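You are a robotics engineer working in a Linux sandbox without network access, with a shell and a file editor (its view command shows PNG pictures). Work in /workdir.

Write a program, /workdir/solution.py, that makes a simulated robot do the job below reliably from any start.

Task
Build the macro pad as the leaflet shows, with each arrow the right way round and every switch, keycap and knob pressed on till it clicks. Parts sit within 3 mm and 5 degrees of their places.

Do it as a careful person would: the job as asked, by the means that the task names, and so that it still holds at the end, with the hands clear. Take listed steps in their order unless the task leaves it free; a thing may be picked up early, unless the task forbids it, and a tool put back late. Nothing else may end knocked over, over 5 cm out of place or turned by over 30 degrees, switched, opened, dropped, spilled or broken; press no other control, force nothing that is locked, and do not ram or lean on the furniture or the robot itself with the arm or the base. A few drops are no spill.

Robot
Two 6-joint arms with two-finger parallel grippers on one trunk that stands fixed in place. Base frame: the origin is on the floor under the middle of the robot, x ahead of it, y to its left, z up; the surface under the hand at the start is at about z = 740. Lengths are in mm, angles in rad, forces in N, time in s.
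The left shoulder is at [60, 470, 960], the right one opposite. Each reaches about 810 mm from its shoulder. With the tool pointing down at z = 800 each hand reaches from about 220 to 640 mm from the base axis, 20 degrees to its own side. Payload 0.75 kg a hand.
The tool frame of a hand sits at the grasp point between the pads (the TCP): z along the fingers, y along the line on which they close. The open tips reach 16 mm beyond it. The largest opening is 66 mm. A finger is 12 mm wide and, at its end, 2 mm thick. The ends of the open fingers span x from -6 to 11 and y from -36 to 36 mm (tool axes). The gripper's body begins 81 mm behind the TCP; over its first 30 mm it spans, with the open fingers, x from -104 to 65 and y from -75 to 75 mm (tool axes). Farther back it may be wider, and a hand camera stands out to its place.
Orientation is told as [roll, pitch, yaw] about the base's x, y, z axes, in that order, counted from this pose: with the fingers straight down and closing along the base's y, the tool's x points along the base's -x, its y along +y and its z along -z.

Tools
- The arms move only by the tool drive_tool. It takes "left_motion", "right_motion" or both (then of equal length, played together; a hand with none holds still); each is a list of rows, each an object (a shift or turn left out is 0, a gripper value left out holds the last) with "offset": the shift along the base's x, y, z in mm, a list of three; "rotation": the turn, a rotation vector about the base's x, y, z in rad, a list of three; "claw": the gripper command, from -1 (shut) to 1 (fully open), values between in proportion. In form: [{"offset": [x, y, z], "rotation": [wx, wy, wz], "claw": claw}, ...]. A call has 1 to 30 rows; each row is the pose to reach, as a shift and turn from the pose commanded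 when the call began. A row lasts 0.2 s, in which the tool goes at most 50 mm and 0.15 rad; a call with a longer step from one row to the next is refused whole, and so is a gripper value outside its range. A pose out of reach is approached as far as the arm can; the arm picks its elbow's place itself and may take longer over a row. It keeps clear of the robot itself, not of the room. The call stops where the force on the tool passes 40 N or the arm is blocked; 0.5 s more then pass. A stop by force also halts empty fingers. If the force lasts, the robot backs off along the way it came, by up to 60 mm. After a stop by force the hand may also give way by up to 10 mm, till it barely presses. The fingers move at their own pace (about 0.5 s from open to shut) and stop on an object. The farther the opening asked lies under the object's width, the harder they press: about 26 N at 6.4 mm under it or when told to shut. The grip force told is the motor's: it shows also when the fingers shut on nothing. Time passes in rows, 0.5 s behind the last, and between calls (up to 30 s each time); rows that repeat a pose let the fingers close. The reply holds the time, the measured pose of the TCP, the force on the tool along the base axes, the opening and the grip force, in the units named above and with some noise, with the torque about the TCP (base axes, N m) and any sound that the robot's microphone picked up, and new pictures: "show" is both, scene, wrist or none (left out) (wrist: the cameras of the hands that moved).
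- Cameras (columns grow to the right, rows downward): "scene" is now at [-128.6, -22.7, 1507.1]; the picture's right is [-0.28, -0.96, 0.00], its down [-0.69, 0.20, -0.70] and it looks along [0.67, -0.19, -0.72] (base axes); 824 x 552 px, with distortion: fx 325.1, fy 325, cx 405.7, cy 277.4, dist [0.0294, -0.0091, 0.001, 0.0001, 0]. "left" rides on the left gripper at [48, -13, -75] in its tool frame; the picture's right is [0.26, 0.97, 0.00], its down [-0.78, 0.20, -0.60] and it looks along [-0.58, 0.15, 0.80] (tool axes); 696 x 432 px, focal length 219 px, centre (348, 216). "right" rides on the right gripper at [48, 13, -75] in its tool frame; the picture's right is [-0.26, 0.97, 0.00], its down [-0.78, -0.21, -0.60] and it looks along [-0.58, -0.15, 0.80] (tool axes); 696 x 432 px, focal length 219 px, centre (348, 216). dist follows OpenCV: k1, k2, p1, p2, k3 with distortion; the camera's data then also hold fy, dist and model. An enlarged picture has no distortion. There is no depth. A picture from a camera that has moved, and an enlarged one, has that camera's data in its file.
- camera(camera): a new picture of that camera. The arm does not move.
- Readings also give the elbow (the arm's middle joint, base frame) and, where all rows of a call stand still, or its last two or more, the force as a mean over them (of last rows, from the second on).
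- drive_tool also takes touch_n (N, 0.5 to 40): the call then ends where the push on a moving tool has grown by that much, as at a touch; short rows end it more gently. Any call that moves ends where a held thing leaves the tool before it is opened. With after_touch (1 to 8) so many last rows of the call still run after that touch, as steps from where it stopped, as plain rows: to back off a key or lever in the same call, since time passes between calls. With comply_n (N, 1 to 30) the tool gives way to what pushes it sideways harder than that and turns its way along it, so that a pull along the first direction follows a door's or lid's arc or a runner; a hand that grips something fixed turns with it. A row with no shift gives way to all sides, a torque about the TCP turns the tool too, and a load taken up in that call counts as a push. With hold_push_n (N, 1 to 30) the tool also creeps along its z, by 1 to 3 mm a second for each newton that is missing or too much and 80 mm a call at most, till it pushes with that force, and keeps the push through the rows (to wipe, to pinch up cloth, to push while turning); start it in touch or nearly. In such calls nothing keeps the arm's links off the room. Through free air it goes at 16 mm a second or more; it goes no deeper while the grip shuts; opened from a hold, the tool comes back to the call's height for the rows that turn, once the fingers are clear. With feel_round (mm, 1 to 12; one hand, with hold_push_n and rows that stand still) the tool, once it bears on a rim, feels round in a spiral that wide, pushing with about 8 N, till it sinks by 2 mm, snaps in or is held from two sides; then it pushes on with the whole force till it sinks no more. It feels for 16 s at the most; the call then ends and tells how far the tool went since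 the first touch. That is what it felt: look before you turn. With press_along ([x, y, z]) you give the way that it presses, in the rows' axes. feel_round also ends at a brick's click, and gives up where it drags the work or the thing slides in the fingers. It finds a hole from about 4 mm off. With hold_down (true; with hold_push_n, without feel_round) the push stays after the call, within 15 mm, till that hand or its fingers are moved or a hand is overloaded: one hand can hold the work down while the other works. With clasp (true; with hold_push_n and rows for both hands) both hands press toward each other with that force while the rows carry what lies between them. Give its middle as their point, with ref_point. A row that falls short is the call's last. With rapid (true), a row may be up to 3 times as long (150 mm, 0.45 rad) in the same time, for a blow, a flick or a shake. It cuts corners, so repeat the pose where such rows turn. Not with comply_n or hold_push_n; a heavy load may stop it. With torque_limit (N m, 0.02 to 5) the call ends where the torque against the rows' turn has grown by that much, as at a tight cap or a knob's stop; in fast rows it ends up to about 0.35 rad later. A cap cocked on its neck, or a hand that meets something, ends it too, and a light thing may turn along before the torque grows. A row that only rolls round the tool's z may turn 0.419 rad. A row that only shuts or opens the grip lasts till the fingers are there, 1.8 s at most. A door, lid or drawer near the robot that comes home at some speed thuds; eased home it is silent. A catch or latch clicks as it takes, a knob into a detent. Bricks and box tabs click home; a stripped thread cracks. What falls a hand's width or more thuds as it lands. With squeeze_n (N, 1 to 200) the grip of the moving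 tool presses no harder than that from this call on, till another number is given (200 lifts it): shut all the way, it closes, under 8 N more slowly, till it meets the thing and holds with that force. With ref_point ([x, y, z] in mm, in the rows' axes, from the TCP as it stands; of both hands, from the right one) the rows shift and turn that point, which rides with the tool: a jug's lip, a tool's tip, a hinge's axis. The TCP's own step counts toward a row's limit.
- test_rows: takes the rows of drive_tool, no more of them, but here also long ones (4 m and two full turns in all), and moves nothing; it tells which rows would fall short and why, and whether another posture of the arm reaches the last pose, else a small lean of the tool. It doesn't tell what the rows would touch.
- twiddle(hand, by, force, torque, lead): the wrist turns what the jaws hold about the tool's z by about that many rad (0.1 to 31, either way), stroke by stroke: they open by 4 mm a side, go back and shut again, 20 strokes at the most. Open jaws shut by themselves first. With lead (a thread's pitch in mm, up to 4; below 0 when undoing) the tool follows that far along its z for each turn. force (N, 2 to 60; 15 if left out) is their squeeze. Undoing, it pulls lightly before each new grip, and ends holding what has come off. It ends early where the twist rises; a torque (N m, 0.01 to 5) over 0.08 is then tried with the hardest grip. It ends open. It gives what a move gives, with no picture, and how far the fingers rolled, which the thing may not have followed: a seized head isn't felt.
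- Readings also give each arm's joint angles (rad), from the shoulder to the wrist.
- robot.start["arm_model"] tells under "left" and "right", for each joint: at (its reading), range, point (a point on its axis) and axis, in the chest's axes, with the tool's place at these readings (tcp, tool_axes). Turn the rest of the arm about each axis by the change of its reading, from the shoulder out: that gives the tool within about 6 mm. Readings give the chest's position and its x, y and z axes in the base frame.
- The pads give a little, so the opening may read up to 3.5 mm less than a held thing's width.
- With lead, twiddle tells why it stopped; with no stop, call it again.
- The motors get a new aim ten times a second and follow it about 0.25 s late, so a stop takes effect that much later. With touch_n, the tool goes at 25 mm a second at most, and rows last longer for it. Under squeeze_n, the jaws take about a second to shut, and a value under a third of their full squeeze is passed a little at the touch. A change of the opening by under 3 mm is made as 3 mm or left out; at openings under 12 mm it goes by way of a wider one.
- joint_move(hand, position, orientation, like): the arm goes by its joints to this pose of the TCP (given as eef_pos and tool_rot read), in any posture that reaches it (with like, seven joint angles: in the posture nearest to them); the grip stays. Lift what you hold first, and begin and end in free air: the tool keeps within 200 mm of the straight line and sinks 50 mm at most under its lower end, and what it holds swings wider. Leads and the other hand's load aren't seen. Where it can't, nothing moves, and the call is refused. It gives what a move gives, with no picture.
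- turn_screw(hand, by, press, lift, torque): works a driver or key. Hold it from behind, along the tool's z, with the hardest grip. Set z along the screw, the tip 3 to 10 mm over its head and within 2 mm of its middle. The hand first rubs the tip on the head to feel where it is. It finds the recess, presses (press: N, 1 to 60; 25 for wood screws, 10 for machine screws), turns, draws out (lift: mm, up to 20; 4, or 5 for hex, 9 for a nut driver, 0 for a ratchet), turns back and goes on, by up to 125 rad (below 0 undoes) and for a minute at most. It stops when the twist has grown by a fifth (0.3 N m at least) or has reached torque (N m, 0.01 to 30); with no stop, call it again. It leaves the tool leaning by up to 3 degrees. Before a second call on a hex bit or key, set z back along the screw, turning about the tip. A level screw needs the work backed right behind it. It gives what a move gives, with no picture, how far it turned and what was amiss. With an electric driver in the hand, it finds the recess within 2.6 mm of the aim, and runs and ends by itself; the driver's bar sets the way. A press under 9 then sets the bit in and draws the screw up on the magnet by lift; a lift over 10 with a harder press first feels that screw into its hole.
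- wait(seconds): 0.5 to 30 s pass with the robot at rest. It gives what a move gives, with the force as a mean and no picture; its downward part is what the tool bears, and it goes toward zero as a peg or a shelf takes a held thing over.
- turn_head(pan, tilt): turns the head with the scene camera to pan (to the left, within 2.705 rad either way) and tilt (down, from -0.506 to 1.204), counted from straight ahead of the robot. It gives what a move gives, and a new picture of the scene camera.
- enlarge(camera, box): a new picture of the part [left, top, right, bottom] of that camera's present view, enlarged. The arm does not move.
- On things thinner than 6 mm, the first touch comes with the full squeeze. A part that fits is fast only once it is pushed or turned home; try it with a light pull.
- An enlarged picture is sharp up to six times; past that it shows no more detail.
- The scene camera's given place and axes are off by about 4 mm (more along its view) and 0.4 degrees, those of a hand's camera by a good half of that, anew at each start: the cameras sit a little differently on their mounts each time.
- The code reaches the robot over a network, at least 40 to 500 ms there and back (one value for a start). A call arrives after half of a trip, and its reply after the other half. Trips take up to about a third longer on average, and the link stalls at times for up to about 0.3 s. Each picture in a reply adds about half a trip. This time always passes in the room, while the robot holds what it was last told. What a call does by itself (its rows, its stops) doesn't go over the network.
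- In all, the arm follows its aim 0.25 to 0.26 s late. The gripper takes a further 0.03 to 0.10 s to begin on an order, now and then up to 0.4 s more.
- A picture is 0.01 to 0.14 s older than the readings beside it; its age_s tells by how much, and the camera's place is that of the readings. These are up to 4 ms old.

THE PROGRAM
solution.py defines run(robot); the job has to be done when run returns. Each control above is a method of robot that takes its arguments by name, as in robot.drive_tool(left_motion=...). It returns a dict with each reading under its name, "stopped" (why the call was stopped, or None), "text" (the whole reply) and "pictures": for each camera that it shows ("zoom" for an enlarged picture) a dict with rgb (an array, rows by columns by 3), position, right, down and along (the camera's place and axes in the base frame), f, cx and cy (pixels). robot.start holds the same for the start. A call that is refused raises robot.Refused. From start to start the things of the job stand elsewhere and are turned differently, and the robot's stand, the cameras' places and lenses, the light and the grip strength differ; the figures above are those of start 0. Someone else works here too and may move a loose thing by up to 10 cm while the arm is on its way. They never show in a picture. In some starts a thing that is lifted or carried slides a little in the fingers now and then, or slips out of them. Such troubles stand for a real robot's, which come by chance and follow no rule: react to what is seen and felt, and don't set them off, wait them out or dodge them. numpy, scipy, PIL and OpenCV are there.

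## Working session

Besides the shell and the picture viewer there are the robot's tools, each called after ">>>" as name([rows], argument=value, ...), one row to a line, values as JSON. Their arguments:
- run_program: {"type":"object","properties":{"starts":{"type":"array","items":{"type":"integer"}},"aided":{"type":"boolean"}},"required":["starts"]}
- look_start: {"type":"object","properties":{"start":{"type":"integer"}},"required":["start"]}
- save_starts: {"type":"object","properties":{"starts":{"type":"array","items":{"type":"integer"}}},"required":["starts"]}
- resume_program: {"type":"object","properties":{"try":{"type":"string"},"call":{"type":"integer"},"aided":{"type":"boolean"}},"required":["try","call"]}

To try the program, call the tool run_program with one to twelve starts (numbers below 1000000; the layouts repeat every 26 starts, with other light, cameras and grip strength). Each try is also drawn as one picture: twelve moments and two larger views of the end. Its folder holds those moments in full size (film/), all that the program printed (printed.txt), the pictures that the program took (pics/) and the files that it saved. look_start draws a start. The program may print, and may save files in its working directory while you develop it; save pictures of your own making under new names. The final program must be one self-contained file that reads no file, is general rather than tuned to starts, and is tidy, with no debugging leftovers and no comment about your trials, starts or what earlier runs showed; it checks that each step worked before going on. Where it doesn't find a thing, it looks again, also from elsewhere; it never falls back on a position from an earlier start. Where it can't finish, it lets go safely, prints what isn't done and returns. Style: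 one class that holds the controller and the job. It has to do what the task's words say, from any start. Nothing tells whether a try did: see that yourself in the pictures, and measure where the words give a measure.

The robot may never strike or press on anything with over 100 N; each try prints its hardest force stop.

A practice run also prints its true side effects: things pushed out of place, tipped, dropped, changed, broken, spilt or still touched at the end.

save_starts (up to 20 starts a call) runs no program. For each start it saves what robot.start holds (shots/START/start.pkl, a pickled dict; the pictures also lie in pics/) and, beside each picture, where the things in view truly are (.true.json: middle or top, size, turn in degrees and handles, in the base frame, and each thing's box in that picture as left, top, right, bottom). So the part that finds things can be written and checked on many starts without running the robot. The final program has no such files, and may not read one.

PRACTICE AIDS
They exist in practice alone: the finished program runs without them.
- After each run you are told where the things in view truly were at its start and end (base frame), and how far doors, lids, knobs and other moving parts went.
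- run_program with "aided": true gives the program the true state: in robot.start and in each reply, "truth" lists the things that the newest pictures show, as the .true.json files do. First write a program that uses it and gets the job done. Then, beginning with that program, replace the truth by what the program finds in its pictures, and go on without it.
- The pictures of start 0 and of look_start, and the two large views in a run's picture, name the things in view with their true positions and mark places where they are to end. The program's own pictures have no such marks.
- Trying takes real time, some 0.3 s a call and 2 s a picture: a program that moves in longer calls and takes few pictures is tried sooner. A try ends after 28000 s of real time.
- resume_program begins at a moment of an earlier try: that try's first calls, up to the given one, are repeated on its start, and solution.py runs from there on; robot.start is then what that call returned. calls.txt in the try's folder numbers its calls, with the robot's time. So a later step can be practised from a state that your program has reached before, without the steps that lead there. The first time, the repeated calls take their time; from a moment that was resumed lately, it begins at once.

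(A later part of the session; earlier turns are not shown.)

>>> run_program(starts=[6,7,8,9,10,11,12,13,14,15], aided=true)

```text
start 6: the program ran to its end; ended at 5 s after 6 calls; force stops 0; side effects: none; picture: runs/006_start6/film.png
truly, at the start (base frame, mm): macro pad case middle [474.0, 110.0, 750.0], turned 139.0 degrees; keypad circuit board middle [333.0, 302.0, 761.0], turned -162.0 degrees; switch plate middle [337.0, -58.0, 756.0], turned -90.0 degrees; red keycap middle [528.0, -36.0, 746.0], turned 158.0 degrees; key switch middle [392.0, 219.0, 748.0], turned -61.0 degrees; orange keycap middle [472.0, -25.0, 746.0], turned -103.0 degrees; key switch middle [401.0, 329.0, 748.0], turned -61.0 degrees; yellow keycap middle [586.0, -42.0, 746.0], turned -135.0 degrees; key switch middle [467.0, 213.0, 748.0], turned -108.0 degrees; green keycap middle [342.0, 34.0, 746.0], turned -69.0 degrees; key switch middle [585.0, 195.0, 748.0], turned -109.0 degrees; blue keycap middle [472.0, -64.0, 746.0], turned 86.0 degrees; key switch middle [584.0, 156.0, 748.0], turned -82.0 degrees; purple keycap middle [419.0, -103.0, 746.0], turned -77.0 degrees; gold knob middle [474.0, 306.0, 748.0], turned 146.0 degrees; silver knob middle [655.0, -104.0, 748.0], turned -54.0 degrees
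truly, at the end (base frame, mm): macro pad case middle [474.0, 110.0, 750.0], turned 139.0 degrees; keypad circuit board middle [333.0, 302.0, 761.0], turned -162.0 degrees; switch plate middle [337.0, -58.0, 756.0], turned -90.0 degrees; red keycap middle [528.0, -36.0, 746.0], turned 158.0 degrees; key switch middle [392.0, 219.0, 748.0], turned -61.0 degrees; orange keycap middle [472.0, -25.0, 746.0], turned -103.0 degrees; key switch middle [401.0, 329.0, 748.0], turned -61.0 degrees; yellow keycap middle [586.0, -42.0, 746.0], turned -135.0 degrees; key switch middle [467.0, 213.0, 748.0], turned -108.0 degrees; green keycap middle [342.0, 34.0, 746.0], turned -69.0 degrees; key switch middle [585.0, 195.0, 748.0], turned -109.0 degrees; blue keycap middle [472.0, -64.0, 746.0], turned 86.0 degrees; key switch middle [584.0, 156.0, 748.0], turned -82.0 degrees; purple keycap middle [419.0, -103.0, 746.0], turned -77.0 degrees; gold knob middle [474.0, 306.0, 748.0], turned 146.0 degrees; silver knob middle [655.0, -104.0, 748.0], turned -54.0 degrees

start 7: the program ran to its end; ended at 5 s after 6 calls; force stops 0; side effects: none; picture: runs/006_start7/film.png
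truly, at the start (base frame, mm): macro pad case middle [470.0, 109.0, 750.0], turned 170.0 degrees; keypad circuit board middle [338.0, 306.0, 749.0], turned 147.0 degrees; switch plate middle [328.0, 60.0, 756.0], turned -87.0 degrees; key switch middle [462.0, 190.0, 748.0], turned -84.0 degrees; red keycap middle [521.0, -12.0, 746.0], turned -81.0 degrees; key switch middle [382.0, 211.0, 748.0], turned -127.0 degrees; orange keycap middle [471.0, -13.0, 746.0], turned -30.0 degrees; key switch middle [438.0, 283.0, 748.0], turned -110.0 degrees; yellow keycap middle [415.0, -25.0, 746.0], turned -67.0 degrees; key switch middle [579.0, 239.0, 748.0], turned -78.0 degrees; green keycap middle [459.0, 29.0, 746.0], turned 129.0 degrees; key switch middle [488.0, 275.0, 748.0], turned -121.0 degrees; blue keycap middle [512.0, -97.0, 746.0], turned -91.0 degrees; key switch middle [478.0, 237.0, 748.0], turned -80.0 degrees; purple keycap middle [366.0, -108.0, 746.0], turned 160.0 degrees; gold knob middle [567.0, 296.0, 748.0], turned -112.0 degrees
truly, at the end (base frame, mm): macro pad case middle [470.0, 109.0, 750.0], turned 170.0 degrees; keypad circuit board middle [338.0, 306.0, 749.0], turned 147.0 degrees; switch plate middle [328.0, 60.0, 756.0], turned -87.0 degrees; key switch middle [462.0, 190.0, 748.0], turned -84.0 degrees; red keycap middle [521.0, -12.0, 746.0], turned -81.0 degrees; key switch middle [382.0, 211.0, 748.0], turned -127.0 degrees; orange keycap middle [471.0, -13.0, 746.0], turned -30.0 degrees; key switch middle [438.0, 283.0, 748.0], turned -110.0 degrees; yellow keycap middle [415.0, -25.0, 746.0], turned -67.0 degrees; key switch middle [579.0, 239.0, 748.0], turned -78.0 degrees; green keycap middle [459.0, 29.0, 746.0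], turned 129.0 degrees; key switch middle [488.0, 275.0, 748.0], turned -121.0 degrees; blue keycap middle [512.0, -97.0, 746.0], turned -91.0 degrees; key switch middle [478.0, 237.0, 748.0], turned -80.0 degrees; purple keycap middle [366.0, -108.0, 746.0], turned 160.0 degrees; gold knob middle [567.0, 296.0, 748.0], turned -112.0 degrees

start 8: the program ran to its end; ended at 5 s after 6 calls; force stops 0; side effects: none; picture: runs/006_start8/film.png
truly, at the start (base frame, mm): macro pad case middle [509.0, 13.0, 750.0], turned -56.0 degrees; keypad circuit board middle [336.0, 199.0, 760.0], turned 179.0 degrees; switch plate middle [318.0, -128.0, 756.0], turned -112.0 degrees; key switch middle [321.0, 185.0, 748.0], turned -49.0 degrees; red keycap middle [623.0, -69.0, 746.0], turned 158.0 degrees; key switch middle [367.0, 14.0, 748.0], turned -67.0 degrees; orange keycap middle [456.0, -107.0, 746.0], turned 65.0 degrees; key switch middle [394.0, 55.0, 748.0], turned -68.0 degrees; yellow keycap middle [468.0, -159.0, 746.0], turned -23.0 degrees; key switch middle [445.0, 137.0, 748.0], turned -58.0 degrees; green keycap middle [418.0, -151.0, 746.0], turned -120.0 degrees; key switch middle [428.0, 180.0, 748.0], turned -57.0 degrees; blue keycap middle [525.0, -96.0, 746.0], turned 48.0 degrees; key switch middle [610.0, 25.0, 748.0], turned -58.0 degrees; purple keycap middle [412.0, -245.0, 746.0], turned 139.0 degrees; gold knob middle [600.0, 147.0, 748.0], turned 149.0 degrees
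truly, at the end (base frame, mm): macro pad case middle [509.0, 13.0, 750.0], turned -56.0 degrees; keypad circuit board middle [336.0, 199.0, 760.0], turned 179.0 degrees; switch plate middle [318.0, -128.0, 756.0], turned -112.0 degrees; red keycap middle [623.0, -69.0, 746.0], turned 158.0 degrees; key switch middle [367.0, 14.0, 748.0], turned -67.0 degrees; orange keycap middle [456.0, -107.0, 746.0], turned 65.0 degrees; key switch middle [394.0, 55.0, 748.0], turned -68.0 degrees; yellow keycap middle [468.0, -159.0, 746.0], turned -23.0 degrees; key switch middle [445.0, 137.0, 748.0], turned -58.0 degrees; green keycap middle [418.0, -151.0, 746.0], turned -120.0 degrees; key switch middle [428.0, 180.0, 748.0], turned -57.0 degrees; blue keycap middle [525.0, -96.0, 746.0], turned 48.0 degrees; key switch middle [610.0, 25.0, 748.0], turned -58.0 degrees; purple keycap middle [412.0, -245.0, 746.0], turned 139.0 degrees; gold knob middle [600.0, 147.0, 748.0], turned 149.0 degrees; silver knob middle [600.0, -138.0, 748.0], turned -153.0 degrees

start 9: the program ran to its end; ended at 4 s after 6 calls; force stops 0; side effects: none; picture: runs/006_start9/film.png
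truly, at the start (base frame, mm): macro pad case middle [521.0, -11.0, 750.0], turned 76.0 degrees; keypad circuit board middle [366.0, 130.0, 762.0], turned -26.0 degrees; switch plate middle [330.0, -85.0, 756.0], turned -90.0 degrees; red keycap middle [418.0, -52.0, 746.0], turned -71.0 degrees; key switch middle [378.0, 92.0, 748.0], turned -93.0 degrees; orange keycap middle [477.0, -134.0, 746.0], turned -162.0 degrees; key switch middle [430.0, 142.0, 748.0], turned -92.0 degrees; yellow keycap middle [476.0, -222.0, 746.0], turned 152.0 degrees; key switch middle [428.0, 92.0, 748.0], turned -92.0 degrees; green keycap middle [384.0, 34.0, 746.0], turned 142.0 degrees; key switch middle [596.0, 184.0, 748.0], turned -97.0 degrees; blue keycap middle [523.0, -164.0, 746.0], turned -73.0 degrees; key switch middle [541.0, 151.0, 748.0], turned -55.0 degrees; purple keycap middle [322.0, -200.0, 746.0], turned -121.0 degrees; gold knob middle [586.0, 107.0, 748.0], turned 170.0 degrees; silver knob middle [626.0, -147.0, 748.0], turned -97.0 degrees
truly, at the end (base frame, mm): macro pad case middle [521.0, -11.0, 750.0], turned 76.0 degrees; keypad circuit board middle [366.0, 130.0, 762.0], turned -26.0 degrees; switch plate middle [330.0, -85.0, 756.0], turned -90.0 degrees; red keycap middle [418.0, -52.0, 746.0], turned -71.0 degrees; key switch middle [378.0, 92.0, 748.0], turned -93.0 degrees; orange keycap middle [477.0, -134.0, 746.0], turned -162.0 degrees; key switch middle [430.0, 142.0, 748.0], turned -92.0 degrees; yellow keycap middle [476.0, -222.0, 746.0], turned 152.0 degrees; key switch middle [428.0, 92.0, 748.0], turned -92.0 degrees; green keycap middle [384.0, 34.0, 746.0], turned 142.0 degrees; key switch middle [596.0, 184.0, 748.0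], turned -97.0 degrees; blue keycap middle [523.0, -164.0, 746.0], turned -73.0 degrees; key switch middle [541.0, 151.0, 748.0], turned -55.0 degrees; purple keycap middle [322.0, -200.0, 746.0], turned -121.0 degrees; gold knob middle [586.0, 107.0, 748.0], turned 170.0 degrees; silver knob middle [626.0, -147.0, 748.0], turned -97.0 degrees

start 10: the program ran to its end; ended at 5 s after 6 calls; force stops 0; side effects: none; picture: runs/006_start10/film.png
truly, at the start (base frame, mm): macro pad case middle [460.0, 56.0, 750.0], turned -85.0 degrees; keypad circuit board middle [586.0, 59.0, 749.0], turned -104.0 degrees; switch plate middle [297.0, -69.0, 756.0], turned -96.0 degrees; key switch middle [410.0, 241.0, 748.0], turned -128.0 degrees; red keycap middle [520.0, -107.0, 746.0], turned -96.0 degrees; key switch middle [329.0, 50.0, 748.0], turned -96.0 degrees; orange keycap middle [473.0, -72.0, 746.0], turned 39.0 degrees; key switch middle [412.0, 180.0, 748.0], turned -95.0 degrees; yellow keycap middle [448.0, -179.0, 746.0], turned 1.0 degrees; key switch middle [469.0, 225.0, 748.0], turned -103.0 degrees; green keycap middle [385.0, -82.0, 746.0], turned -8.0 degrees; key switch middle [539.0, 224.0, 748.0], turned -104.0 degrees; blue keycap middle [510.0, -150.0, 746.0], turned -47.0 degrees; key switch middle [545.0, 172.0, 748.0], turned -87.0 degrees; purple keycap middle [458.0, -130.0, 746.0], turned -94.0 degrees; gold knob middle [593.0, 190.0, 748.0], turned 55.0 degrees
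truly, at the end (base frame, mm): macro pad case middle [460.0, 56.0, 750.0], turned -85.0 degrees; keypad circuit board middle [586.0, 59.0, 749.0], turned -104.0 degrees; switch plate middle [297.0, -69.0, 756.0], turned -96.0 degrees; key switch middle [410.0, 241.0, 748.0], turned -128.0 degrees; red keycap middle [520.0, -107.0, 746.0], turned -96.0 degrees; key switch middle [329.0, 50.0, 748.0], turned -96.0 degrees; orange keycap middle [473.0, -72.0, 746.0], turned 39.0 degrees; key switch middle [412.0, 180.0, 748.0], turned -95.0 degrees; yellow keycap middle [448.0, -179.0, 746.0], turned 1.0 degrees; key switch middle [469.0, 225.0, 748.0], turned -103.0 degrees; green keycap middle [385.0, -82.0, 746.0], turned -8.0 degrees; key switch middle [539.0, 224.0, 748.0], turned -104.0 degrees; blue keycap middle [510.0, -150.0, 746.0], turned -47.0 degrees; key switch middle [545.0, 172.0, 748.0], turned -87.0 degrees; purple keycap middle [458.0, -130.0, 746.0], turned -94.0 degrees; gold knob middle [593.0, 190.0, 748.0], turned 55.0 degrees

start 11: the program ran to its end; ended at 5 s after 6 calls; force stops 0; side effects: none; picture: runs/006_start11/film.png
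truly, at the start (base frame, mm): macro pad case middle [507.0, 66.0, 750.0], turned 62.0 degrees; keypad circuit board middle [350.0, 201.0, 764.0], turned 8.0 degrees; switch plate middle [333.0, -49.0, 756.0], turned -73.0 degrees; key switch middle [406.0, 241.0, 748.0], turned -100.0 degrees; red keycap middle [578.0, -55.0, 746.0], turned 49.0 degrees; orange keycap middle [413.0, 5.0, 746.0], turned 155.0 degrees; key switch middle [567.0, 233.0, 748.0], turned -127.0 degrees; yellow keycap middle [620.0, -40.0, 746.0], turned -83.0 degrees; key switch middle [398.0, 131.0, 748.0], turned -85.0 degrees; green keycap middle [332.0, 56.0, 746.0], turned -123.0 degrees; key switch middle [480.0, 232.0, 748.0], turned -114.0 degrees; blue keycap middle [443.0, -41.0, 746.0], turned -61.0 degrees; key switch middle [469.0, 281.0, 748.0], turned -72.0 degrees; purple keycap middle [428.0, -141.0, 746.0], turned -64.0 degrees; gold knob middle [625.0, 136.0, 748.0], turned 77.0 degrees; silver knob middle [569.0, -120.0, 748.0], turned -111.0 degrees
truly, at the end (base frame, mm): macro pad case middle [507.0, 66.0, 750.0], turned 62.0 degrees; keypad circuit board middle [350.0, 201.0, 764.0], turned 8.0 degrees; switch plate middle [333.0, -49.0, 756.0], turned -73.0 degrees; key switch middle [406.0, 241.0, 748.0], turned -100.0 degrees; red keycap middle [578.0, -55.0, 746.0], turned 49.0 degrees; orange keycap middle [413.0, 5.0, 746.0], turned 155.0 degrees; key switch middle [567.0, 233.0, 748.0], turned -127.0 degrees; yellow keycap middle [620.0, -40.0, 746.0], turned -83.0 degrees; key switch middle [398.0, 131.0, 748.0], turned -85.0 degrees; green keycap middle [332.0, 56.0, 746.0], turned -123.0 degrees; key switch middle [480.0, 232.0, 748.0], turned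 -114.0 degrees; blue keycap middle [443.0, -41.0, 746.0], turned -61.0 degrees; key switch middle [469.0, 281.0, 748.0], turned -72.0 degrees; purple keycap middle [428.0, -141.0, 746.0], turned -64.0 degrees; gold knob middle [625.0, 136.0, 748.0], turned 77.0 degrees; silver knob middle [569.0, -120.0, 748.0], turned -111.0 degrees

start 12: the program ran to its end; ended at 4 s after 6 calls; force stops 0; side effects: none; picture: runs/006_start12/film.png
truly, at the start (base frame, mm): macro pad case middle [535.0, 1.0, 750.0], turned -170.0 degrees; keypad circuit board middle [414.0, 39.0, 749.0], turned 91.0 degrees; switch plate middle [306.0, -40.0, 756.0], turned -93.0 degrees; key switch middle [349.0, 262.0, 748.0], turned -74.0 degrees; red keycap middle [538.0, -97.0, 746.0], turned -98.0 degrees; key switch middle [451.0, 95.0, 748.0], turned -93.0 degrees; orange keycap middle [424.0, -92.0, 746.0], turned 130.0 degrees; key switch middle [451.0, 136.0, 748.0], turned -69.0 degrees; yellow keycap middle [609.0, -119.0, 746.0], turned 37.0 degrees; key switch middle [610.0, 171.0, 748.0], turned -56.0 degrees; green keycap middle [466.0, -92.0, 746.0], turned 124.0 degrees; key switch middle [446.0, 265.0, 748.0], turned -116.0 degrees; blue keycap middle [369.0, -81.0, 746.0], turned -116.0 degrees; key switch middle [487.0, 130.0, 748.0], turned -122.0 degrees; purple keycap middle [387.0, -118.0, 746.0], turned 88.0 degrees; gold knob middle [624.0, 241.0, 748.0], turned -22.0 degrees
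truly, at the end (base frame, mm): macro pad case middle [535.0, 1.0, 750.0], turned -170.0 degrees; keypad circuit board middle [414.0, 39.0, 749.0], turned 91.0 degrees; switch plate middle [306.0, -40.0, 756.0], turned -93.0 degrees; key switch middle [349.0, 262.0, 748.0], turned -74.0 degrees; red keycap middle [538.0, -97.0, 746.0], turned -98.0 degrees; key switch middle [451.0, 95.0, 748.0], turned -93.0 degrees; orange keycap middle [424.0, -92.0, 746.0], turned 130.0 degrees; key switch middle [451.0, 136.0, 748.0], turned -69.0 degrees; yellow keycap middle [609.0, -119.0, 746.0], turned 37.0 degrees; key switch middle [610.0, 171.0, 748.0], turned -56.0 degrees; green keycap middle [466.0, -92.0, 746.0], turned 124.0 degrees; key switch middle [446.0, 265.0, 748.0], turned -116.0 degrees; blue keycap middle [369.0, -81.0, 746.0], turned -116.0 degrees; key switch middle [487.0, 130.0, 748.0], turned -122.0 degrees; purple keycap middle [387.0, -118.0, 746.0], turned 88.0 degrees; gold knob middle [624.0, 241.0, 748.0], turned -22.0 degrees

start 13: the program ran to its end; ended at 7 s after 6 calls; force stops 0; side effects: none; picture: runs/006_start13/film.png
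truly, at the start (base frame, mm): macro pad case middle [551.0, -79.0, 750.0], turned 107.0 degrees; keypad circuit board middle [381.0, 76.0, 759.0], turned 177.0 degrees; switch plate middle [318.0, -137.0, 756.0], turned -89.0 degrees; key switch middle [414.0, 112.0, 748.0], turned -84.0 degrees; red keycap middle [598.0, -198.0, 746.0], turned -97.0 degrees; orange keycap middle [435.0, -94.0, 746.0], turned -43.0 degrees; key switch middle [462.0, -46.0, 748.0], turned -113.0 degrees; yellow keycap middle [476.0, -266.0, 746.0], turned -91.0 degrees; key switch middle [482.0, 31.0, 748.0], turned -112.0 degrees; green keycap middle [405.0, -186.0, 746.0], turned 92.0 degrees; key switch middle [394.0, 6.0, 748.0], turned -73.0 degrees; blue keycap middle [375.0, -221.0, 746.0], turned -86.0 degrees; key switch middle [560.0, 49.0, 748.0], turned -124.0 degrees; purple keycap middle [434.0, -135.0, 746.0], turned 142.0 degrees; gold knob middle [602.0, 100.0, 748.0], turned 115.0 degrees; silver knob middle [604.0, -263.0, 748.0], turned -90.0 degrees
truly, at the end (base frame, mm): macro pad case middle [551.0, -79.0, 750.0], turned 107.0 degrees; keypad circuit board middle [381.0, 76.0, 759.0], turned 177.0 degrees; switch plate middle [318.0, -137.0, 756.0], turned -89.0 degrees; key switch middle [414.0, 112.0, 748.0], turned -84.0 degrees; red keycap middle [598.0, -198.0, 746.0], turned -97.0 degrees; key switch middle [420.0, 62.0, 748.0], turned -84.0 degrees; orange keycap middle [435.0, -94.0, 746.0], turned -43.0 degrees; key switch middle [462.0, -46.0, 748.0], turned -113.0 degrees; yellow keycap middle [476.0, -266.0, 746.0], turned -91.0 degrees; key switch middle [482.0, 31.0, 748.0], turned -112.0 degrees; green keycap middle [405.0, -186.0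, 746.0], turned 92.0 degrees; key switch middle [394.0, 6.0, 748.0], turned -73.0 degrees; blue keycap middle [375.0, -221.0, 746.0], turned -86.0 degrees; key switch middle [560.0, 49.0, 748.0], turned -124.0 degrees; purple keycap middle [434.0, -135.0, 746.0], turned 142.0 degrees; gold knob middle [602.0, 100.0, 748.0], turned 115.0 degrees

start 14: the program ran to its end; ended at 4 s after 6 calls; force stops 0; side effects: none; picture: runs/006_start14/film.png
truly, at the start (base frame, mm): macro pad case middle [461.0, -18.0, 750.0], turned -84.0 degrees; keypad circuit board middle [578.0, -54.0, 749.0], turned 119.0 degrees; switch plate middle [309.0, -46.0, 756.0], turned -107.0 degrees; key switch middle [275.0, 133.0, 748.0], turned -58.0 degrees; red keycap middle [542.0, -102.0, 746.0], turned -97.0 degrees; key switch middle [408.0, 152.0, 748.0], turned -125.0 degrees; orange keycap middle [473.0, -161.0, 746.0], turned -41.0 degrees; key switch middle [490.0, 79.0, 748.0], turned -94.0 degrees; yellow keycap middle [512.0, -224.0, 746.0], turned 78.0 degrees; key switch middle [384.0, 76.0, 748.0], turned -97.0 degrees; green keycap middle [392.0, -161.0, 746.0], turned -123.0 degrees; key switch middle [401.0, 202.0, 748.0], turned -64.0 degrees; blue keycap middle [465.0, -242.0, 746.0], turned -73.0 degrees; key switch middle [524.0, 133.0, 748.0], turned -116.0 degrees; purple keycap middle [289.0, -197.0, 746.0], turned -106.0 degrees; gold knob middle [589.0, 126.0, 748.0], turned -29.0 degrees
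truly, at the end (base frame, mm): macro pad case middle [461.0, -18.0, 750.0], turned -84.0 degrees; keypad circuit board middle [578.0, -54.0, 749.0], turned 119.0 degrees; switch plate middle [309.0, -46.0, 756.0], turned -107.0 degrees; key switch middle [275.0, 133.0, 748.0], turned -58.0 degrees; red keycap middle [542.0, -102.0, 746.0], turned -97.0 degrees; key switch middle [408.0, 152.0, 748.0], turned -125.0 degrees; orange keycap middle [473.0, -161.0, 746.0], turned -41.0 degrees; key switch middle [490.0, 79.0, 748.0], turned -94.0 degrees; yellow keycap middle [512.0, -224.0, 746.0], turned 78.0 degrees; key switch middle [384.0, 76.0, 748.0], turned -97.0 degrees; green keycap middle [392.0, -161.0, 746.0], turned -123.0 degrees; key switch middle [401.0, 202.0, 748.0], turned -64.0 degrees; blue keycap middle [465.0, -242.0, 746.0], turned -73.0 degrees; key switch middle [524.0, 133.0, 748.0], turned -116.0 degrees; purple keycap middle [289.0, -197.0, 746.0], turned -106.0 degrees; gold knob middle [589.0, 126.0, 748.0], turned -29.0 degrees

start 15: the program ran to its end; ended at 4 s after 6 calls; force stops 0; side effects: none; picture: runs/006_start15/film.png
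truly, at the start (base frame, mm): macro pad case middle [443.0, 32.0, 750.0], turned 89.0 degrees; keypad circuit board middle [294.0, 167.0, 757.0], turned 95.0 degrees; switch plate middle [312.0, -114.0, 756.0], turned -103.0 degrees; key switch middle [400.0, 200.0, 748.0], turned -81.0 degrees; red keycap middle [471.0, -191.0, 746.0], turned 2.0 degrees; key switch middle [409.0, 147.0, 748.0], turned -56.0 degrees; orange keycap middle [370.0, 26.0, 746.0], turned 71.0 degrees; key switch middle [444.0, 205.0, 748.0], turned -100.0 degrees; yellow keycap middle [490.0, -95.0, 746.0], turned -156.0 degrees; key switch middle [541.0, 87.0, 748.0], turned -87.0 degrees; green keycap middle [408.0, -74.0, 746.0], turned 170.0 degrees; key switch middle [545.0, 181.0, 748.0], turned -101.0 degrees; blue keycap middle [573.0, -177.0, 746.0], turned -119.0 degrees; key switch middle [546.0, 144.0, 748.0], turned -76.0 degrees; purple keycap middle [384.0, -189.0, 746.0], turned 174.0 degrees; gold knob middle [586.0, 198.0, 748.0], turned 64.0 degrees
truly, at the end (base frame, mm): macro pad case middle [443.0, 32.0, 750.0], turned 89.0 degrees; keypad circuit board middle [294.0, 167.0, 757.0], turned 95.0 degrees; switch plate middle [312.0, -114.0, 756.0], turned -103.0 degrees; key switch middle [400.0, 200.0, 748.0], turned -81.0 degrees; red keycap middle [471.0, -191.0, 746.0], turned 2.0 degrees; key switch middle [409.0, 147.0, 748.0], turned -56.0 degrees; orange keycap middle [370.0, 26.0, 746.0], turned 71.0 degrees; key switch middle [444.0, 205.0, 748.0], turned -100.0 degrees; yellow keycap middle [490.0, -95.0, 746.0], turned -156.0 degrees; key switch middle [541.0, 87.0, 748.0], turned -87.0 degrees; green keycap middle [408.0, -74.0, 746.0], turned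 170.0 degrees; key switch middle [545.0, 181.0, 748.0], turned -101.0 degrees; blue keycap middle [573.0, -177.0, 746.0], turned -119.0 degrees; key switch middle [546.0, 144.0, 748.0], turned -76.0 degrees; purple keycap middle [384.0, -189.0, 746.0], turned 174.0 degrees; gold knob middle [586.0, 198.0, 748.0], turned 64.0 degrees
```

>>> run_program(starts=[16,17,18,19,20,21,22,23,24,25], aided=true)

```text
start 16: the program ran to its end; ended at 4 s after 6 calls; force stops 0; side effects: none; picture: runs/007_start16/film.png
truly, at the start (base frame, mm): macro pad case middle [528.0, -6.0, 750.0], turned 4.0 degrees; keypad circuit board middle [565.0, 82.0, 749.0], turned -177.0 degrees; switch plate middle [315.0, -53.0, 756.0], turned -113.0 degrees; key switch middle [454.0, 72.0, 748.0], turned -127.0 degrees; red keycap middle [499.0, -83.0, 746.0], turned -24.0 degrees; key switch middle [420.0, 34.0, 748.0], turned -110.0 degrees; orange keycap middle [554.0, -156.0, 746.0], turned 180.0 degrees; key switch middle [476.0, 217.0, 748.0], turned -64.0 degrees; yellow keycap middle [451.0, -145.0, 746.0], turned -95.0 degrees; key switch middle [390.0, 138.0, 748.0], turned -95.0 degrees; green keycap middle [445.0, -97.0, 746.0], turned -111.0 degrees; key switch middle [469.0, 144.0, 748.0], turned -59.0 degrees; blue keycap middle [387.0, -192.0, 746.0], turned 96.0 degrees; key switch middle [520.0, 180.0, 748.0], turned -102.0 degrees; purple keycap middle [512.0, -182.0, 746.0], turned 137.0 degrees; gold knob middle [611.0, 125.0, 748.0], turned 4.0 degrees
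truly, at the end (base frame, mm): macro pad case middle [528.0, -6.0, 750.0], turned 4.0 degrees; keypad circuit board middle [565.0, 82.0, 749.0], turned -177.0 degrees; switch plate middle [315.0, -53.0, 756.0], turned -113.0 degrees; key switch middle [454.0, 72.0, 748.0], turned -127.0 degrees; red keycap middle [499.0, -83.0, 746.0], turned -24.0 degrees; key switch middle [420.0, 34.0, 748.0], turned -110.0 degrees; orange keycap middle [554.0, -156.0, 746.0], turned 180.0 degrees; key switch middle [476.0, 217.0, 748.0], turned -64.0 degrees; yellow keycap middle [451.0, -145.0, 746.0], turned -95.0 degrees; key switch middle [390.0, 138.0, 748.0], turned -95.0 degrees; green keycap middle [445.0, -97.0, 746.0], turned -111.0 degrees; key switch middle [469.0, 144.0, 748.0], turned -59.0 degrees; blue keycap middle [387.0, -192.0, 746.0], turned 96.0 degrees; key switch middle [520.0, 180.0, 748.0], turned -102.0 degrees; purple keycap middle [512.0, -182.0, 746.0], turned 137.0 degrees; gold knob middle [611.0, 125.0, 748.0], turned 4.0 degrees

start 17: the program crashed; ended at 0 s after 1 calls; force stops 0; side effects: none; picture: runs/007_start17/film.png
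truly, at the start (base frame, mm): macro pad case middle [541.0, 188.0, 750.0], turned 178.0 degrees; keypad circuit board middle [351.0, 180.0, 759.0], turned -134.0 degrees; switch plate middle [354.0, 34.0, 756.0], turned -92.0 degrees; key switch middle [407.0, 293.0, 748.0], turned -65.0 degrees; red keycap middle [642.0, 115.0, 746.0], turned 106.0 degrees; key switch middle [471.0, 331.0, 748.0], turned -97.0 degrees; orange keycap middle [414.0, 36.0, 746.0], turned 39.0 degrees; key switch middle [573.0, 368.0, 748.0], turned -91.0 degrees; yellow keycap middle [547.0, -13.0, 746.0], turned 34.0 degrees; key switch middle [519.0, 300.0, 748.0], turned -89.0 degrees; green keycap middle [469.0, 0.0, 746.0], turned 7.0 degrees; key switch middle [499.0, 372.0, 748.0], turned -114.0 degrees; blue keycap middle [538.0, -58.0, 746.0], turned 173.0 degrees; key switch middle [583.0, 313.0, 748.0], turned -67.0 degrees; purple keycap middle [435.0, -65.0, 746.0], turned 94.0 degrees; gold knob middle [655.0, 255.0, 748.0], turned -94.0 degrees
truly, at the end (base frame, mm): macro pad case middle [541.0, 188.0, 750.0], turned 178.0 degrees; keypad circuit board middle [351.0, 180.0, 759.0], turned -134.0 degrees; switch plate middle [354.0, 34.0, 756.0], turned -92.0 degrees; key switch middle [407.0, 293.0, 748.0], turned -65.0 degrees; red keycap middle [642.0, 115.0, 746.0], turned 106.0 degrees; key switch middle [471.0, 331.0, 748.0], turned -97.0 degrees; orange keycap middle [414.0, 36.0, 746.0], turned 39.0 degrees; key switch middle [573.0, 368.0, 748.0], turned -91.0 degrees; yellow keycap middle [547.0, -13.0, 746.0], turned 34.0 degrees; key switch middle [519.0, 300.0, 748.0], turned -89.0 degrees; green keycap middle [469.0, 0.0, 746.0], turned 7.0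 degrees; key switch middle [499.0, 372.0, 748.0], turned -114.0 degrees; blue keycap middle [538.0, -58.0, 746.0], turned 173.0 degrees; key switch middle [583.0, 313.0, 748.0], turned -67.0 degrees; purple keycap middle [435.0, -65.0, 746.0], turned 94.0 degrees; gold knob middle [655.0, 255.0, 748.0], turned -94.0 degrees
Traceback (most recent call last):
  File "solution.py", line 8, in run
    r=robot.drive_tool(left_motion=lm,right_motion=rm)
Refused: row 1 steps farther than a row can; nothing moved

start 18: the program ran to its end; ended at 4 s after 6 calls; force stops 0; side effects: none; picture: runs/007_start18/film.png
truly, at the start (base frame, mm): macro pad case middle [536.0, 97.0, 750.0], turned 12.0 degrees; keypad circuit board middle [478.0, -96.0, 755.0], turned -41.0 degrees; switch plate middle [314.0, -26.0, 756.0], turned -101.0 degrees; key switch middle [399.0, 248.0, 748.0], turned -137.0 degrees; red keycap middle [592.0, -74.0, 746.0], turned -63.0 degrees; key switch middle [418.0, 183.0, 748.0], turned -75.0 degrees; orange keycap middle [486.0, -10.0, 746.0], turned 71.0 degrees; key switch middle [449.0, 246.0, 748.0], turned -60.0 degrees; yellow keycap middle [529.0, -162.0, 746.0], turned 92.0 degrees; key switch middle [428.0, 131.0, 748.0], turned -53.0 degrees; green keycap middle [420.0, -59.0, 746.0], turned -156.0 degrees; key switch middle [475.0, 182.0, 748.0], turned -89.0 degrees; blue keycap middle [397.0, -201.0, 746.0], turned -149.0 degrees; key switch middle [537.0, 228.0, 748.0], turned -61.0 degrees; purple keycap middle [316.0, -131.0, 746.0], turned -71.0 degrees; gold knob middle [592.0, 197.0, 748.0], turned 142.0 degrees
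truly, at the end (base frame, mm): macro pad case middle [536.0, 97.0, 750.0], turned 12.0 degrees; keypad circuit board middle [478.0, -96.0, 755.0], turned -41.0 degrees; switch plate middle [314.0, -26.0, 756.0], turned -101.0 degrees; key switch middle [399.0, 248.0, 748.0], turned -137.0 degrees; red keycap middle [592.0, -74.0, 746.0], turned -63.0 degrees; key switch middle [418.0, 183.0, 748.0], turned -75.0 degrees; orange keycap middle [486.0, -10.0, 746.0], turned 71.0 degrees; key switch middle [449.0, 246.0, 748.0], turned -60.0 degrees; yellow keycap middle [529.0, -162.0, 746.0], turned 92.0 degrees; key switch middle [428.0, 131.0, 748.0], turned -53.0 degrees; green keycap middle [420.0, -59.0, 746.0], turned -156.0 degrees; key switch middle [475.0, 182.0, 748.0], turned -89.0 degrees; blue keycap middle [397.0, -201.0, 746.0], turned -149.0 degrees; key switch middle [537.0, 228.0, 748.0], turned -61.0 degrees; purple keycap middle [316.0, -131.0, 746.0], turned -71.0 degrees; gold knob middle [592.0, 197.0, 748.0], turned 142.0 degrees

start 19: the program ran to its end; ended at 4 s after 6 calls; force stops 0; side effects: none; picture: runs/007_start19/film.png
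truly, at the start (base frame, mm): macro pad case middle [479.0, -26.0, 750.0], turned 166.0 degrees; keypad circuit board middle [445.0, 152.0, 765.0], turned -106.0 degrees; switch plate middle [309.0, -83.0, 756.0], turned -93.0 degrees; key switch middle [414.0, 198.0, 748.0], turned -78.0 degrees; red keycap middle [434.0, -172.0, 746.0], turned -104.0 degrees; orange keycap middle [530.0, -114.0, 746.0], turned -64.0 degrees; yellow keycap middle [493.0, -162.0, 746.0], turned -114.0 degrees; green keycap middle [429.0, -119.0, 746.0], turned -81.0 degrees; key switch middle [549.0, 184.0, 748.0], turned -96.0 degrees; blue keycap middle [478.0, -207.0, 746.0], turned 119.0 degrees; key switch middle [517.0, 68.0, 748.0], turned -121.0 degrees; purple keycap middle [432.0, -214.0, 746.0], turned 81.0 degrees; gold knob middle [571.0, 148.0, 748.0], turned -2.0 degrees; silver knob middle [537.0, -190.0, 748.0], turned 37.0 degrees; board rest middle [330.0, 85.0, 747.0], turned -90.0 degrees; plate rest middle [309.0, -83.0, 747.0], turned -93.0 degrees
truly, at the end (base frame, mm): macro pad case middle [479.0, -26.0, 750.0], turned 166.0 degrees; keypad circuit board middle [445.0, 152.0, 765.0], turned -106.0 degrees; switch plate middle [309.0, -83.0, 756.0], turned -93.0 degrees; key switch middle [414.0, 198.0, 748.0], turned -78.0 degrees; red keycap middle [434.0, -172.0, 746.0], turned -104.0 degrees; orange keycap middle [530.0, -114.0, 746.0], turned -64.0 degrees; yellow keycap middle [493.0, -162.0, 746.0], turned -114.0 degrees; green keycap middle [429.0, -119.0, 746.0], turned -81.0 degrees; key switch middle [549.0, 184.0, 748.0], turned -96.0 degrees; blue keycap middle [478.0, -207.0, 746.0], turned 119.0 degrees; key switch middle [517.0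, 68.0, 748.0], turned -121.0 degrees; purple keycap middle [432.0, -214.0, 746.0], turned 81.0 degrees; gold knob middle [571.0, 148.0, 748.0], turned -2.0 degrees; silver knob middle [537.0, -190.0, 748.0], turned 37.0 degrees; scorched fan middle [335.0, 320.0, 750.0], turned -90.0 degrees; fan shroud middle [343.0, 510.0, 758.0], turned -90.0 degrees

start 20: the program ran to its end; ended at 6 s after 6 calls; force stops 0; side effects: none; picture: runs/007_start20/film.png
truly, at the start (base frame, mm): macro pad case middle [460.0, 88.0, 750.0], turned -21.0 degrees; keypad circuit board middle [485.0, -91.0, 756.0], turned 22.0 degrees; switch plate middle [304.0, 36.0, 756.0], turned -95.0 degrees; key switch middle [382.0, 215.0, 748.0], turned 116.0 degrees; key switch middle [503.0, 196.0, 748.0], turned -117.0 degrees; orange keycap middle [466.0, -52.0, 746.0], turned 102.0 degrees; key switch middle [361.0, 276.0, 748.0], turned -114.0 degrees; yellow keycap middle [527.0, -125.0, 746.0], turned 112.0 degrees; key switch middle [465.0, 174.0, 748.0], turned -65.0 degrees; green keycap middle [377.0, -39.0, 746.0], turned -103.0 degrees; key switch middle [577.0, 267.0, 748.0], turned -126.0 degrees; blue keycap middle [483.0, -224.0, 746.0], turned -145.0 degrees; key switch middle [497.0, 284.0, 748.0], turned -114.0 degrees; purple keycap middle [390.0, -104.0, 746.0], turned -77.0 degrees; gold knob middle [563.0, 200.0, 748.0], turned 137.0 degrees; silver knob middle [587.0, -88.0, 748.0], turned -99.0 degrees
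truly, at the end (base frame, mm): macro pad case middle [460.0, 88.0, 750.0], turned -21.0 degrees; keypad circuit board middle [485.0, -91.0, 756.0], turned 22.0 degrees; switch plate middle [304.0, 36.0, 756.0], turned -95.0 degrees; key switch middle [382.0, 215.0, 748.0], turned 116.0 degrees; key switch middle [503.0, 196.0, 748.0], turned -117.0 degrees; orange keycap middle [466.0, -52.0, 746.0], turned 102.0 degrees; key switch middle [361.0, 276.0, 748.0], turned -114.0 degrees; yellow keycap middle [527.0, -125.0, 746.0], turned 112.0 degrees; key switch middle [465.0, 174.0, 748.0], turned -65.0 degrees; green keycap middle [377.0, -39.0, 746.0], turned -103.0 degrees; key switch middle [577.0, 267.0, 748.0], turned -126.0 degrees; blue keycap middle [483.0, -224.0, 746.0], turned -145.0 degrees; key switch middle [497.0, 284.0, 748.0], turned -114.0 degrees; purple keycap middle [390.0, -104.0, 746.0], turned -77.0 degrees; gold knob middle [563.0, 200.0, 748.0], turned 137.0 degrees; silver knob middle [587.0, -88.0, 748.0], turned -99.0 degrees

start 21: the program ran to its end; ended at 4 s after 6 calls; force stops 0; side effects: none; picture: runs/007_start21/film.png
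truly, at the start (base frame, mm): macro pad case middle [525.0, -119.0, 750.0], turned -147.0 degrees; keypad circuit board middle [410.0, 54.0, 765.0], turned -93.0 degrees; switch plate middle [336.0, -205.0, 756.0], turned -105.0 degrees; key switch middle [436.0, -19.0, 748.0], turned -118.0 degrees; red keycap middle [528.0, -240.0, 746.0], turned 84.0 degrees; key switch middle [384.0, 22.0, 748.0], turned -60.0 degrees; orange keycap middle [580.0, -234.0, 746.0], turned -52.0 degrees; yellow keycap middle [446.0, -329.0, 746.0], turned -109.0 degrees; green keycap middle [407.0, -176.0, 746.0], turned 163.0 degrees; key switch middle [576.0, 73.0, 748.0], turned -126.0 degrees; blue keycap middle [492.0, -276.0, 746.0], turned -84.0 degrees; key switch middle [483.0, 20.0, 748.0], turned -132.0 degrees; purple keycap middle [384.0, -322.0, 746.0], turned -97.0 degrees; gold knob middle [603.0, 169.0, 748.0], turned -160.0 degrees; silver knob middle [587.0, -304.0, 748.0], turned -44.0 degrees; board rest middle [330.0, -15.0, 747.0], turned -90.0 degrees
truly, at the end (base frame, mm): macro pad case middle [525.0, -119.0, 750.0], turned -147.0 degrees; keypad circuit board middle [410.0, 54.0, 765.0], turned -93.0 degrees; switch plate middle [336.0, -205.0, 756.0], turned -105.0 degrees; key switch middle [436.0, -19.0, 748.0], turned -118.0 degrees; red keycap middle [528.0, -240.0, 746.0], turned 84.0 degrees; key switch middle [384.0, 22.0, 748.0], turned -60.0 degrees; orange keycap middle [580.0, -234.0, 746.0], turned -52.0 degrees; yellow keycap middle [446.0, -329.0, 746.0], turned -109.0 degrees; green keycap middle [407.0, -176.0, 746.0], turned 163.0 degrees; key switch middle [576.0, 73.0, 748.0], turned -126.0 degrees; blue keycap middle [492.0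, -276.0, 746.0], turned -84.0 degrees; key switch middle [483.0, 20.0, 748.0], turned -132.0 degrees; purple keycap middle [384.0, -322.0, 746.0], turned -97.0 degrees; gold knob middle [603.0, 169.0, 748.0], turned -160.0 degrees; silver knob middle [587.0, -304.0, 748.0], turned -44.0 degrees; green plug middle [297.0, -394.0, 748.0], turned 90.0 degrees

start 22: the program ran to its end; ended at 4 s after 6 calls; force stops 0; side effects: none; picture: runs/007_start22/film.png
truly, at the start (base frame, mm): macro pad case middle [549.0, 18.0, 750.0], turned 84.0 degrees; keypad circuit board middle [414.0, -40.0, 749.0], turned -86.0 degrees; switch plate middle [315.0, -111.0, 756.0], turned -89.0 degrees; key switch middle [414.0, 81.0, 748.0], turned -64.0 degrees; red keycap middle [537.0, -124.0, 746.0], turned -8.0 degrees; key switch middle [419.0, 172.0, 748.0], turned -115.0 degrees; orange keycap middle [454.0, -14.0, 746.0], turned -99.0 degrees; key switch middle [555.0, 123.0, 748.0], turned -113.0 degrees; yellow keycap middle [579.0, -166.0, 746.0], turned -160.0 degrees; key switch middle [590.0, 143.0, 748.0], turned -77.0 degrees; green keycap middle [378.0, -102.0, 746.0], turned 12.0 degrees; key switch middle [456.0, 219.0, 748.0], turned -94.0 degrees; blue keycap middle [486.0, -138.0, 746.0], turned 8.0 degrees; key switch middle [480.0, 51.0, 748.0], turned -88.0 degrees; purple keycap middle [438.0, -207.0, 746.0], turned -27.0 degrees; gold knob middle [626.0, 209.0, 748.0], turned -52.0 degrees
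truly, at the end (base frame, mm): macro pad case middle [549.0, 18.0, 750.0], turned 84.0 degrees; keypad circuit board middle [414.0, -40.0, 749.0], turned -86.0 degrees; switch plate middle [315.0, -111.0, 756.0], turned -89.0 degrees; key switch middle [414.0, 81.0, 748.0], turned -64.0 degrees; red keycap middle [537.0, -124.0, 746.0], turned -8.0 degrees; key switch middle [419.0, 172.0, 748.0], turned -115.0 degrees; orange keycap middle [454.0, -14.0, 746.0], turned -99.0 degrees; key switch middle [555.0, 123.0, 748.0], turned -113.0 degrees; yellow keycap middle [579.0, -166.0, 746.0], turned -160.0 degrees; key switch middle [590.0, 143.0, 748.0], turned -77.0 degrees; green keycap middle [378.0, -102.0, 746.0], turned 12.0 degrees; key switch middle [456.0, 219.0, 748.0], turned -94.0 degrees; blue keycap middle [486.0, -138.0, 746.0], turned 8.0 degrees; key switch middle [480.0, 51.0, 748.0], turned -88.0 degrees; purple keycap middle [438.0, -207.0, 746.0], turned -27.0 degrees; gold knob middle [626.0, 209.0, 748.0], turned -52.0 degrees

start 23: the program ran to its end; ended at 4 s after 6 calls; force stops 0; side effects: none; picture: runs/007_start23/film.png
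truly, at the start (base frame, mm): macro pad case middle [491.0, 7.0, 750.0], turned 156.0 degrees; keypad circuit board middle [447.0, -155.0, 749.0], turned 117.0 degrees; switch plate middle [316.0, -57.0, 756.0], turned -94.0 degrees; key switch middle [397.0, 175.0, 748.0], turned -63.0 degrees; red keycap middle [529.0, -95.0, 746.0], turned -104.0 degrees; key switch middle [422.0, 121.0, 748.0], turned -62.0 degrees; orange keycap middle [473.0, -109.0, 746.0], turned 34.0 degrees; key switch middle [562.0, 172.0, 748.0], turned -69.0 degrees; yellow keycap middle [599.0, -191.0, 746.0], turned 62.0 degrees; key switch middle [593.0, 121.0, 748.0], turned -62.0 degrees; green keycap middle [346.0, -146.0, 746.0], turned -1.0 degrees; key switch middle [420.0, 220.0, 748.0], turned -60.0 degrees; blue keycap middle [390.0, -99.0, 746.0], turned -121.0 degrees; key switch middle [541.0, 122.0, 748.0], turned -112.0 degrees; purple keycap middle [392.0, -180.0, 746.0], turned 50.0 degrees; gold knob middle [635.0, 110.0, 748.0], turned 78.0 degrees
truly, at the end (base frame, mm): macro pad case middle [491.0, 7.0, 750.0], turned 156.0 degrees; keypad circuit board middle [447.0, -155.0, 749.0], turned 117.0 degrees; switch plate middle [316.0, -57.0, 756.0], turned -94.0 degrees; key switch middle [397.0, 175.0, 748.0], turned -63.0 degrees; red keycap middle [529.0, -95.0, 746.0], turned -104.0 degrees; key switch middle [422.0, 121.0, 748.0], turned -62.0 degrees; orange keycap middle [473.0, -109.0, 746.0], turned 34.0 degrees; key switch middle [562.0, 172.0, 748.0], turned -69.0 degrees; yellow keycap middle [599.0, -191.0, 746.0], turned 62.0 degrees; key switch middle [593.0, 121.0, 748.0], turned -62.0 degrees; green keycap middle [346.0, -146.0, 746.0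], turned -1.0 degrees; key switch middle [420.0, 220.0, 748.0], turned -60.0 degrees; blue keycap middle [390.0, -99.0, 746.0], turned -121.0 degrees; key switch middle [541.0, 122.0, 748.0], turned -112.0 degrees; purple keycap middle [392.0, -180.0, 746.0], turned 50.0 degrees; gold knob middle [635.0, 110.0, 748.0], turned 78.0 degrees

start 24: the program ran to its end; ended at 5 s after 6 calls; force stops 0; side effects: none; picture: runs/007_start24/film.png
truly, at the start (base frame, mm): macro pad case middle [528.0, 72.0, 750.0], turned -121.0 degrees; keypad circuit board middle [333.0, 143.0, 764.0], turned -13.0 degrees; switch plate middle [305.0, -68.0, 756.0], turned -79.0 degrees; key switch middle [349.0, 230.0, 748.0], turned -57.0 degrees; red keycap middle [468.0, -93.0, 746.0], turned -148.0 degrees; key switch middle [374.0, 161.0, 748.0], turned -85.0 degrees; orange keycap middle [496.0, -38.0, 746.0], turned 6.0 degrees; key switch middle [407.0, 259.0, 748.0], turned -64.0 degrees; yellow keycap middle [505.0, -173.0, 746.0], turned 148.0 degrees; key switch middle [412.0, 74.0, 748.0], turned -64.0 degrees; green keycap middle [413.0, -39.0, 746.0], turned -50.0 degrees; key switch middle [566.0, 249.0, 748.0], turned -76.0 degrees; blue keycap middle [356.0, -174.0, 746.0], turned 148.0 degrees; key switch middle [576.0, 211.0, 748.0], turned 152.0 degrees; purple keycap middle [422.0, -146.0, 746.0], turned 56.0 degrees; gold knob middle [648.0, 271.0, 748.0], turned 37.0 degrees
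truly, at the end (base frame, mm): macro pad case middle [528.0, 72.0, 750.0], turned -121.0 degrees; keypad circuit board middle [333.0, 143.0, 764.0], turned -13.0 degrees; switch plate middle [305.0, -68.0, 756.0], turned -79.0 degrees; key switch middle [349.0, 230.0, 748.0], turned -57.0 degrees; red keycap middle [468.0, -93.0, 746.0], turned -148.0 degrees; key switch middle [374.0, 161.0, 748.0], turned -85.0 degrees; orange keycap middle [496.0, -38.0, 746.0], turned 6.0 degrees; key switch middle [407.0, 259.0, 748.0], turned -64.0 degrees; yellow keycap middle [505.0, -173.0, 746.0], turned 148.0 degrees; key switch middle [412.0, 74.0, 748.0], turned -64.0 degrees; green keycap middle [413.0, -39.0, 746.0], turned -50.0 degrees; key switch middle [566.0, 249.0, 748.0], turned -76.0 degrees; blue keycap middle [356.0, -174.0, 746.0], turned 148.0 degrees; key switch middle [576.0, 211.0, 748.0], turned 152.0 degrees; purple keycap middle [422.0, -146.0, 746.0], turned 56.0 degrees; gold knob middle [648.0, 271.0, 748.0], turned 37.0 degrees

start 25: the program ran to its end; ended at 5 s after 6 calls; force stops 0; side effects: none; picture: runs/007_start25/film.png
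truly, at the start (base frame, mm): macro pad case middle [460.0, 67.0, 750.0], turned -80.0 degrees; keypad circuit board middle [352.0, 258.0, 759.0], turned -74.0 degrees; switch plate middle [324.0, 17.0, 756.0], turned -89.0 degrees; key switch middle [491.0, 321.0, 748.0], turned -126.0 degrees; red keycap middle [599.0, -14.0, 746.0], turned -79.0 degrees; orange keycap middle [454.0, -50.0, 746.0], turned -76.0 degrees; key switch middle [583.0, 193.0, 748.0], turned -113.0 degrees; yellow keycap middle [611.0, -61.0, 746.0], turned 108.0 degrees; key switch middle [552.0, 133.0, 748.0], turned -75.0 degrees; green keycap middle [396.0, -69.0, 746.0], turned 38.0 degrees; key switch middle [459.0, 219.0, 748.0], turned -87.0 degrees; blue keycap middle [496.0, -107.0, 746.0], turned -176.0 degrees; key switch middle [495.0, 273.0, 748.0], turned -99.0 degrees; purple keycap middle [418.0, -131.0, 746.0], turned 128.0 degrees; gold knob middle [639.0, 197.0, 748.0], turned -64.0 degrees; silver knob middle [592.0, 62.0, 748.0], turned -51.0 degrees
truly, at the end (base frame, mm): macro pad case middle [460.0, 67.0, 750.0], turned -80.0 degrees; keypad circuit board middle [352.0, 258.0, 759.0], turned -74.0 degrees; switch plate middle [324.0, 17.0, 756.0], turned -89.0 degrees; key switch middle [491.0, 321.0, 748.0], turned -126.0 degrees; red keycap middle [599.0, -14.0, 746.0], turned -79.0 degrees; orange keycap middle [454.0, -50.0, 746.0], turned -76.0 degrees; key switch middle [583.0, 193.0, 748.0], turned -113.0 degrees; yellow keycap middle [611.0, -61.0, 746.0], turned 108.0 degrees; key switch middle [552.0, 133.0, 748.0], turned -75.0 degrees; green keycap middle [396.0, -69.0, 746.0], turned 38.0 degrees; key switch middle [459.0, 219.0, 748.0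], turned -87.0 degrees; blue keycap middle [496.0, -107.0, 746.0], turned -176.0 degrees; key switch middle [495.0, 273.0, 748.0], turned -99.0 degrees; purple keycap middle [418.0, -131.0, 746.0], turned 128.0 degrees; gold knob middle [639.0, 197.0, 748.0], turned -64.0 degrees; silver knob middle [592.0, 62.0, 748.0], turned -51.0 degrees
```

```bash
cd /workdir; mkdir -p tmp; cat > mont.py <<'E'
import sys
from PIL import Image, ImageDraw
def mont(files,out,cols,w=None,crop=None,labels=None):
    ims=[Image.open(f).convert('RGB') if isinstance(f,str) else Image.fromarray(f) for f in files]
    if crop: ims=[i.crop(crop) for i in ims]
    if w: ims=[i.resize((w,int(i.height*w/i.width)),Image.LANCZOS) for i in ims]
    W=max(i.width for i in ims);H=max(i.height for i in ims)
    M=Image.new('RGB',(W*cols,H*((len(ims)+cols-1)//cols)))
    d=ImageDraw.Draw(M)
    for k,i in enumerate(ims):
        M.paste(i,(W*(k%cols),H*(k//cols)))
        l=labels[k] if labels else (files[k].replace('runs/','').replace('/pics','') if isinstance(files[k],str) else str(k))
        d.text((W*(k%cols)+3,H*(k//cols)+3),l,fill=(255,0,255))
    M.save(out)
if __name__=='__main__':
    mont(sys.argv[4:],sys.argv[1],int(sys.argv[2]),int(sys.argv[3]) or None)
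E
python3 - <<'E'
import glob
from mont import mont
f=lambda s,n:sorted(glob.glob(f'runs/00[567]_start{s}/pics/00{n}_zoom.png'))[0]
mont([f(s,4) for s in range(2,14)],'tmp/a.png',3,crop=(100,110,724,420))
mont([f(s,4) for s in range(14,26)],'tmp/b.png',3,crop=(100,110,724,420))
mont([f(s,3) for s in range(2,26)],'tmp/c.png',6,w=300,crop=(324,150,824,549))
E
```

```text
Traceback (most recent call last):
  File "<stdin>", line 5, in <module>
  File "<stdin>", line 3, in <lambda>
IndexError: list index out of range
```

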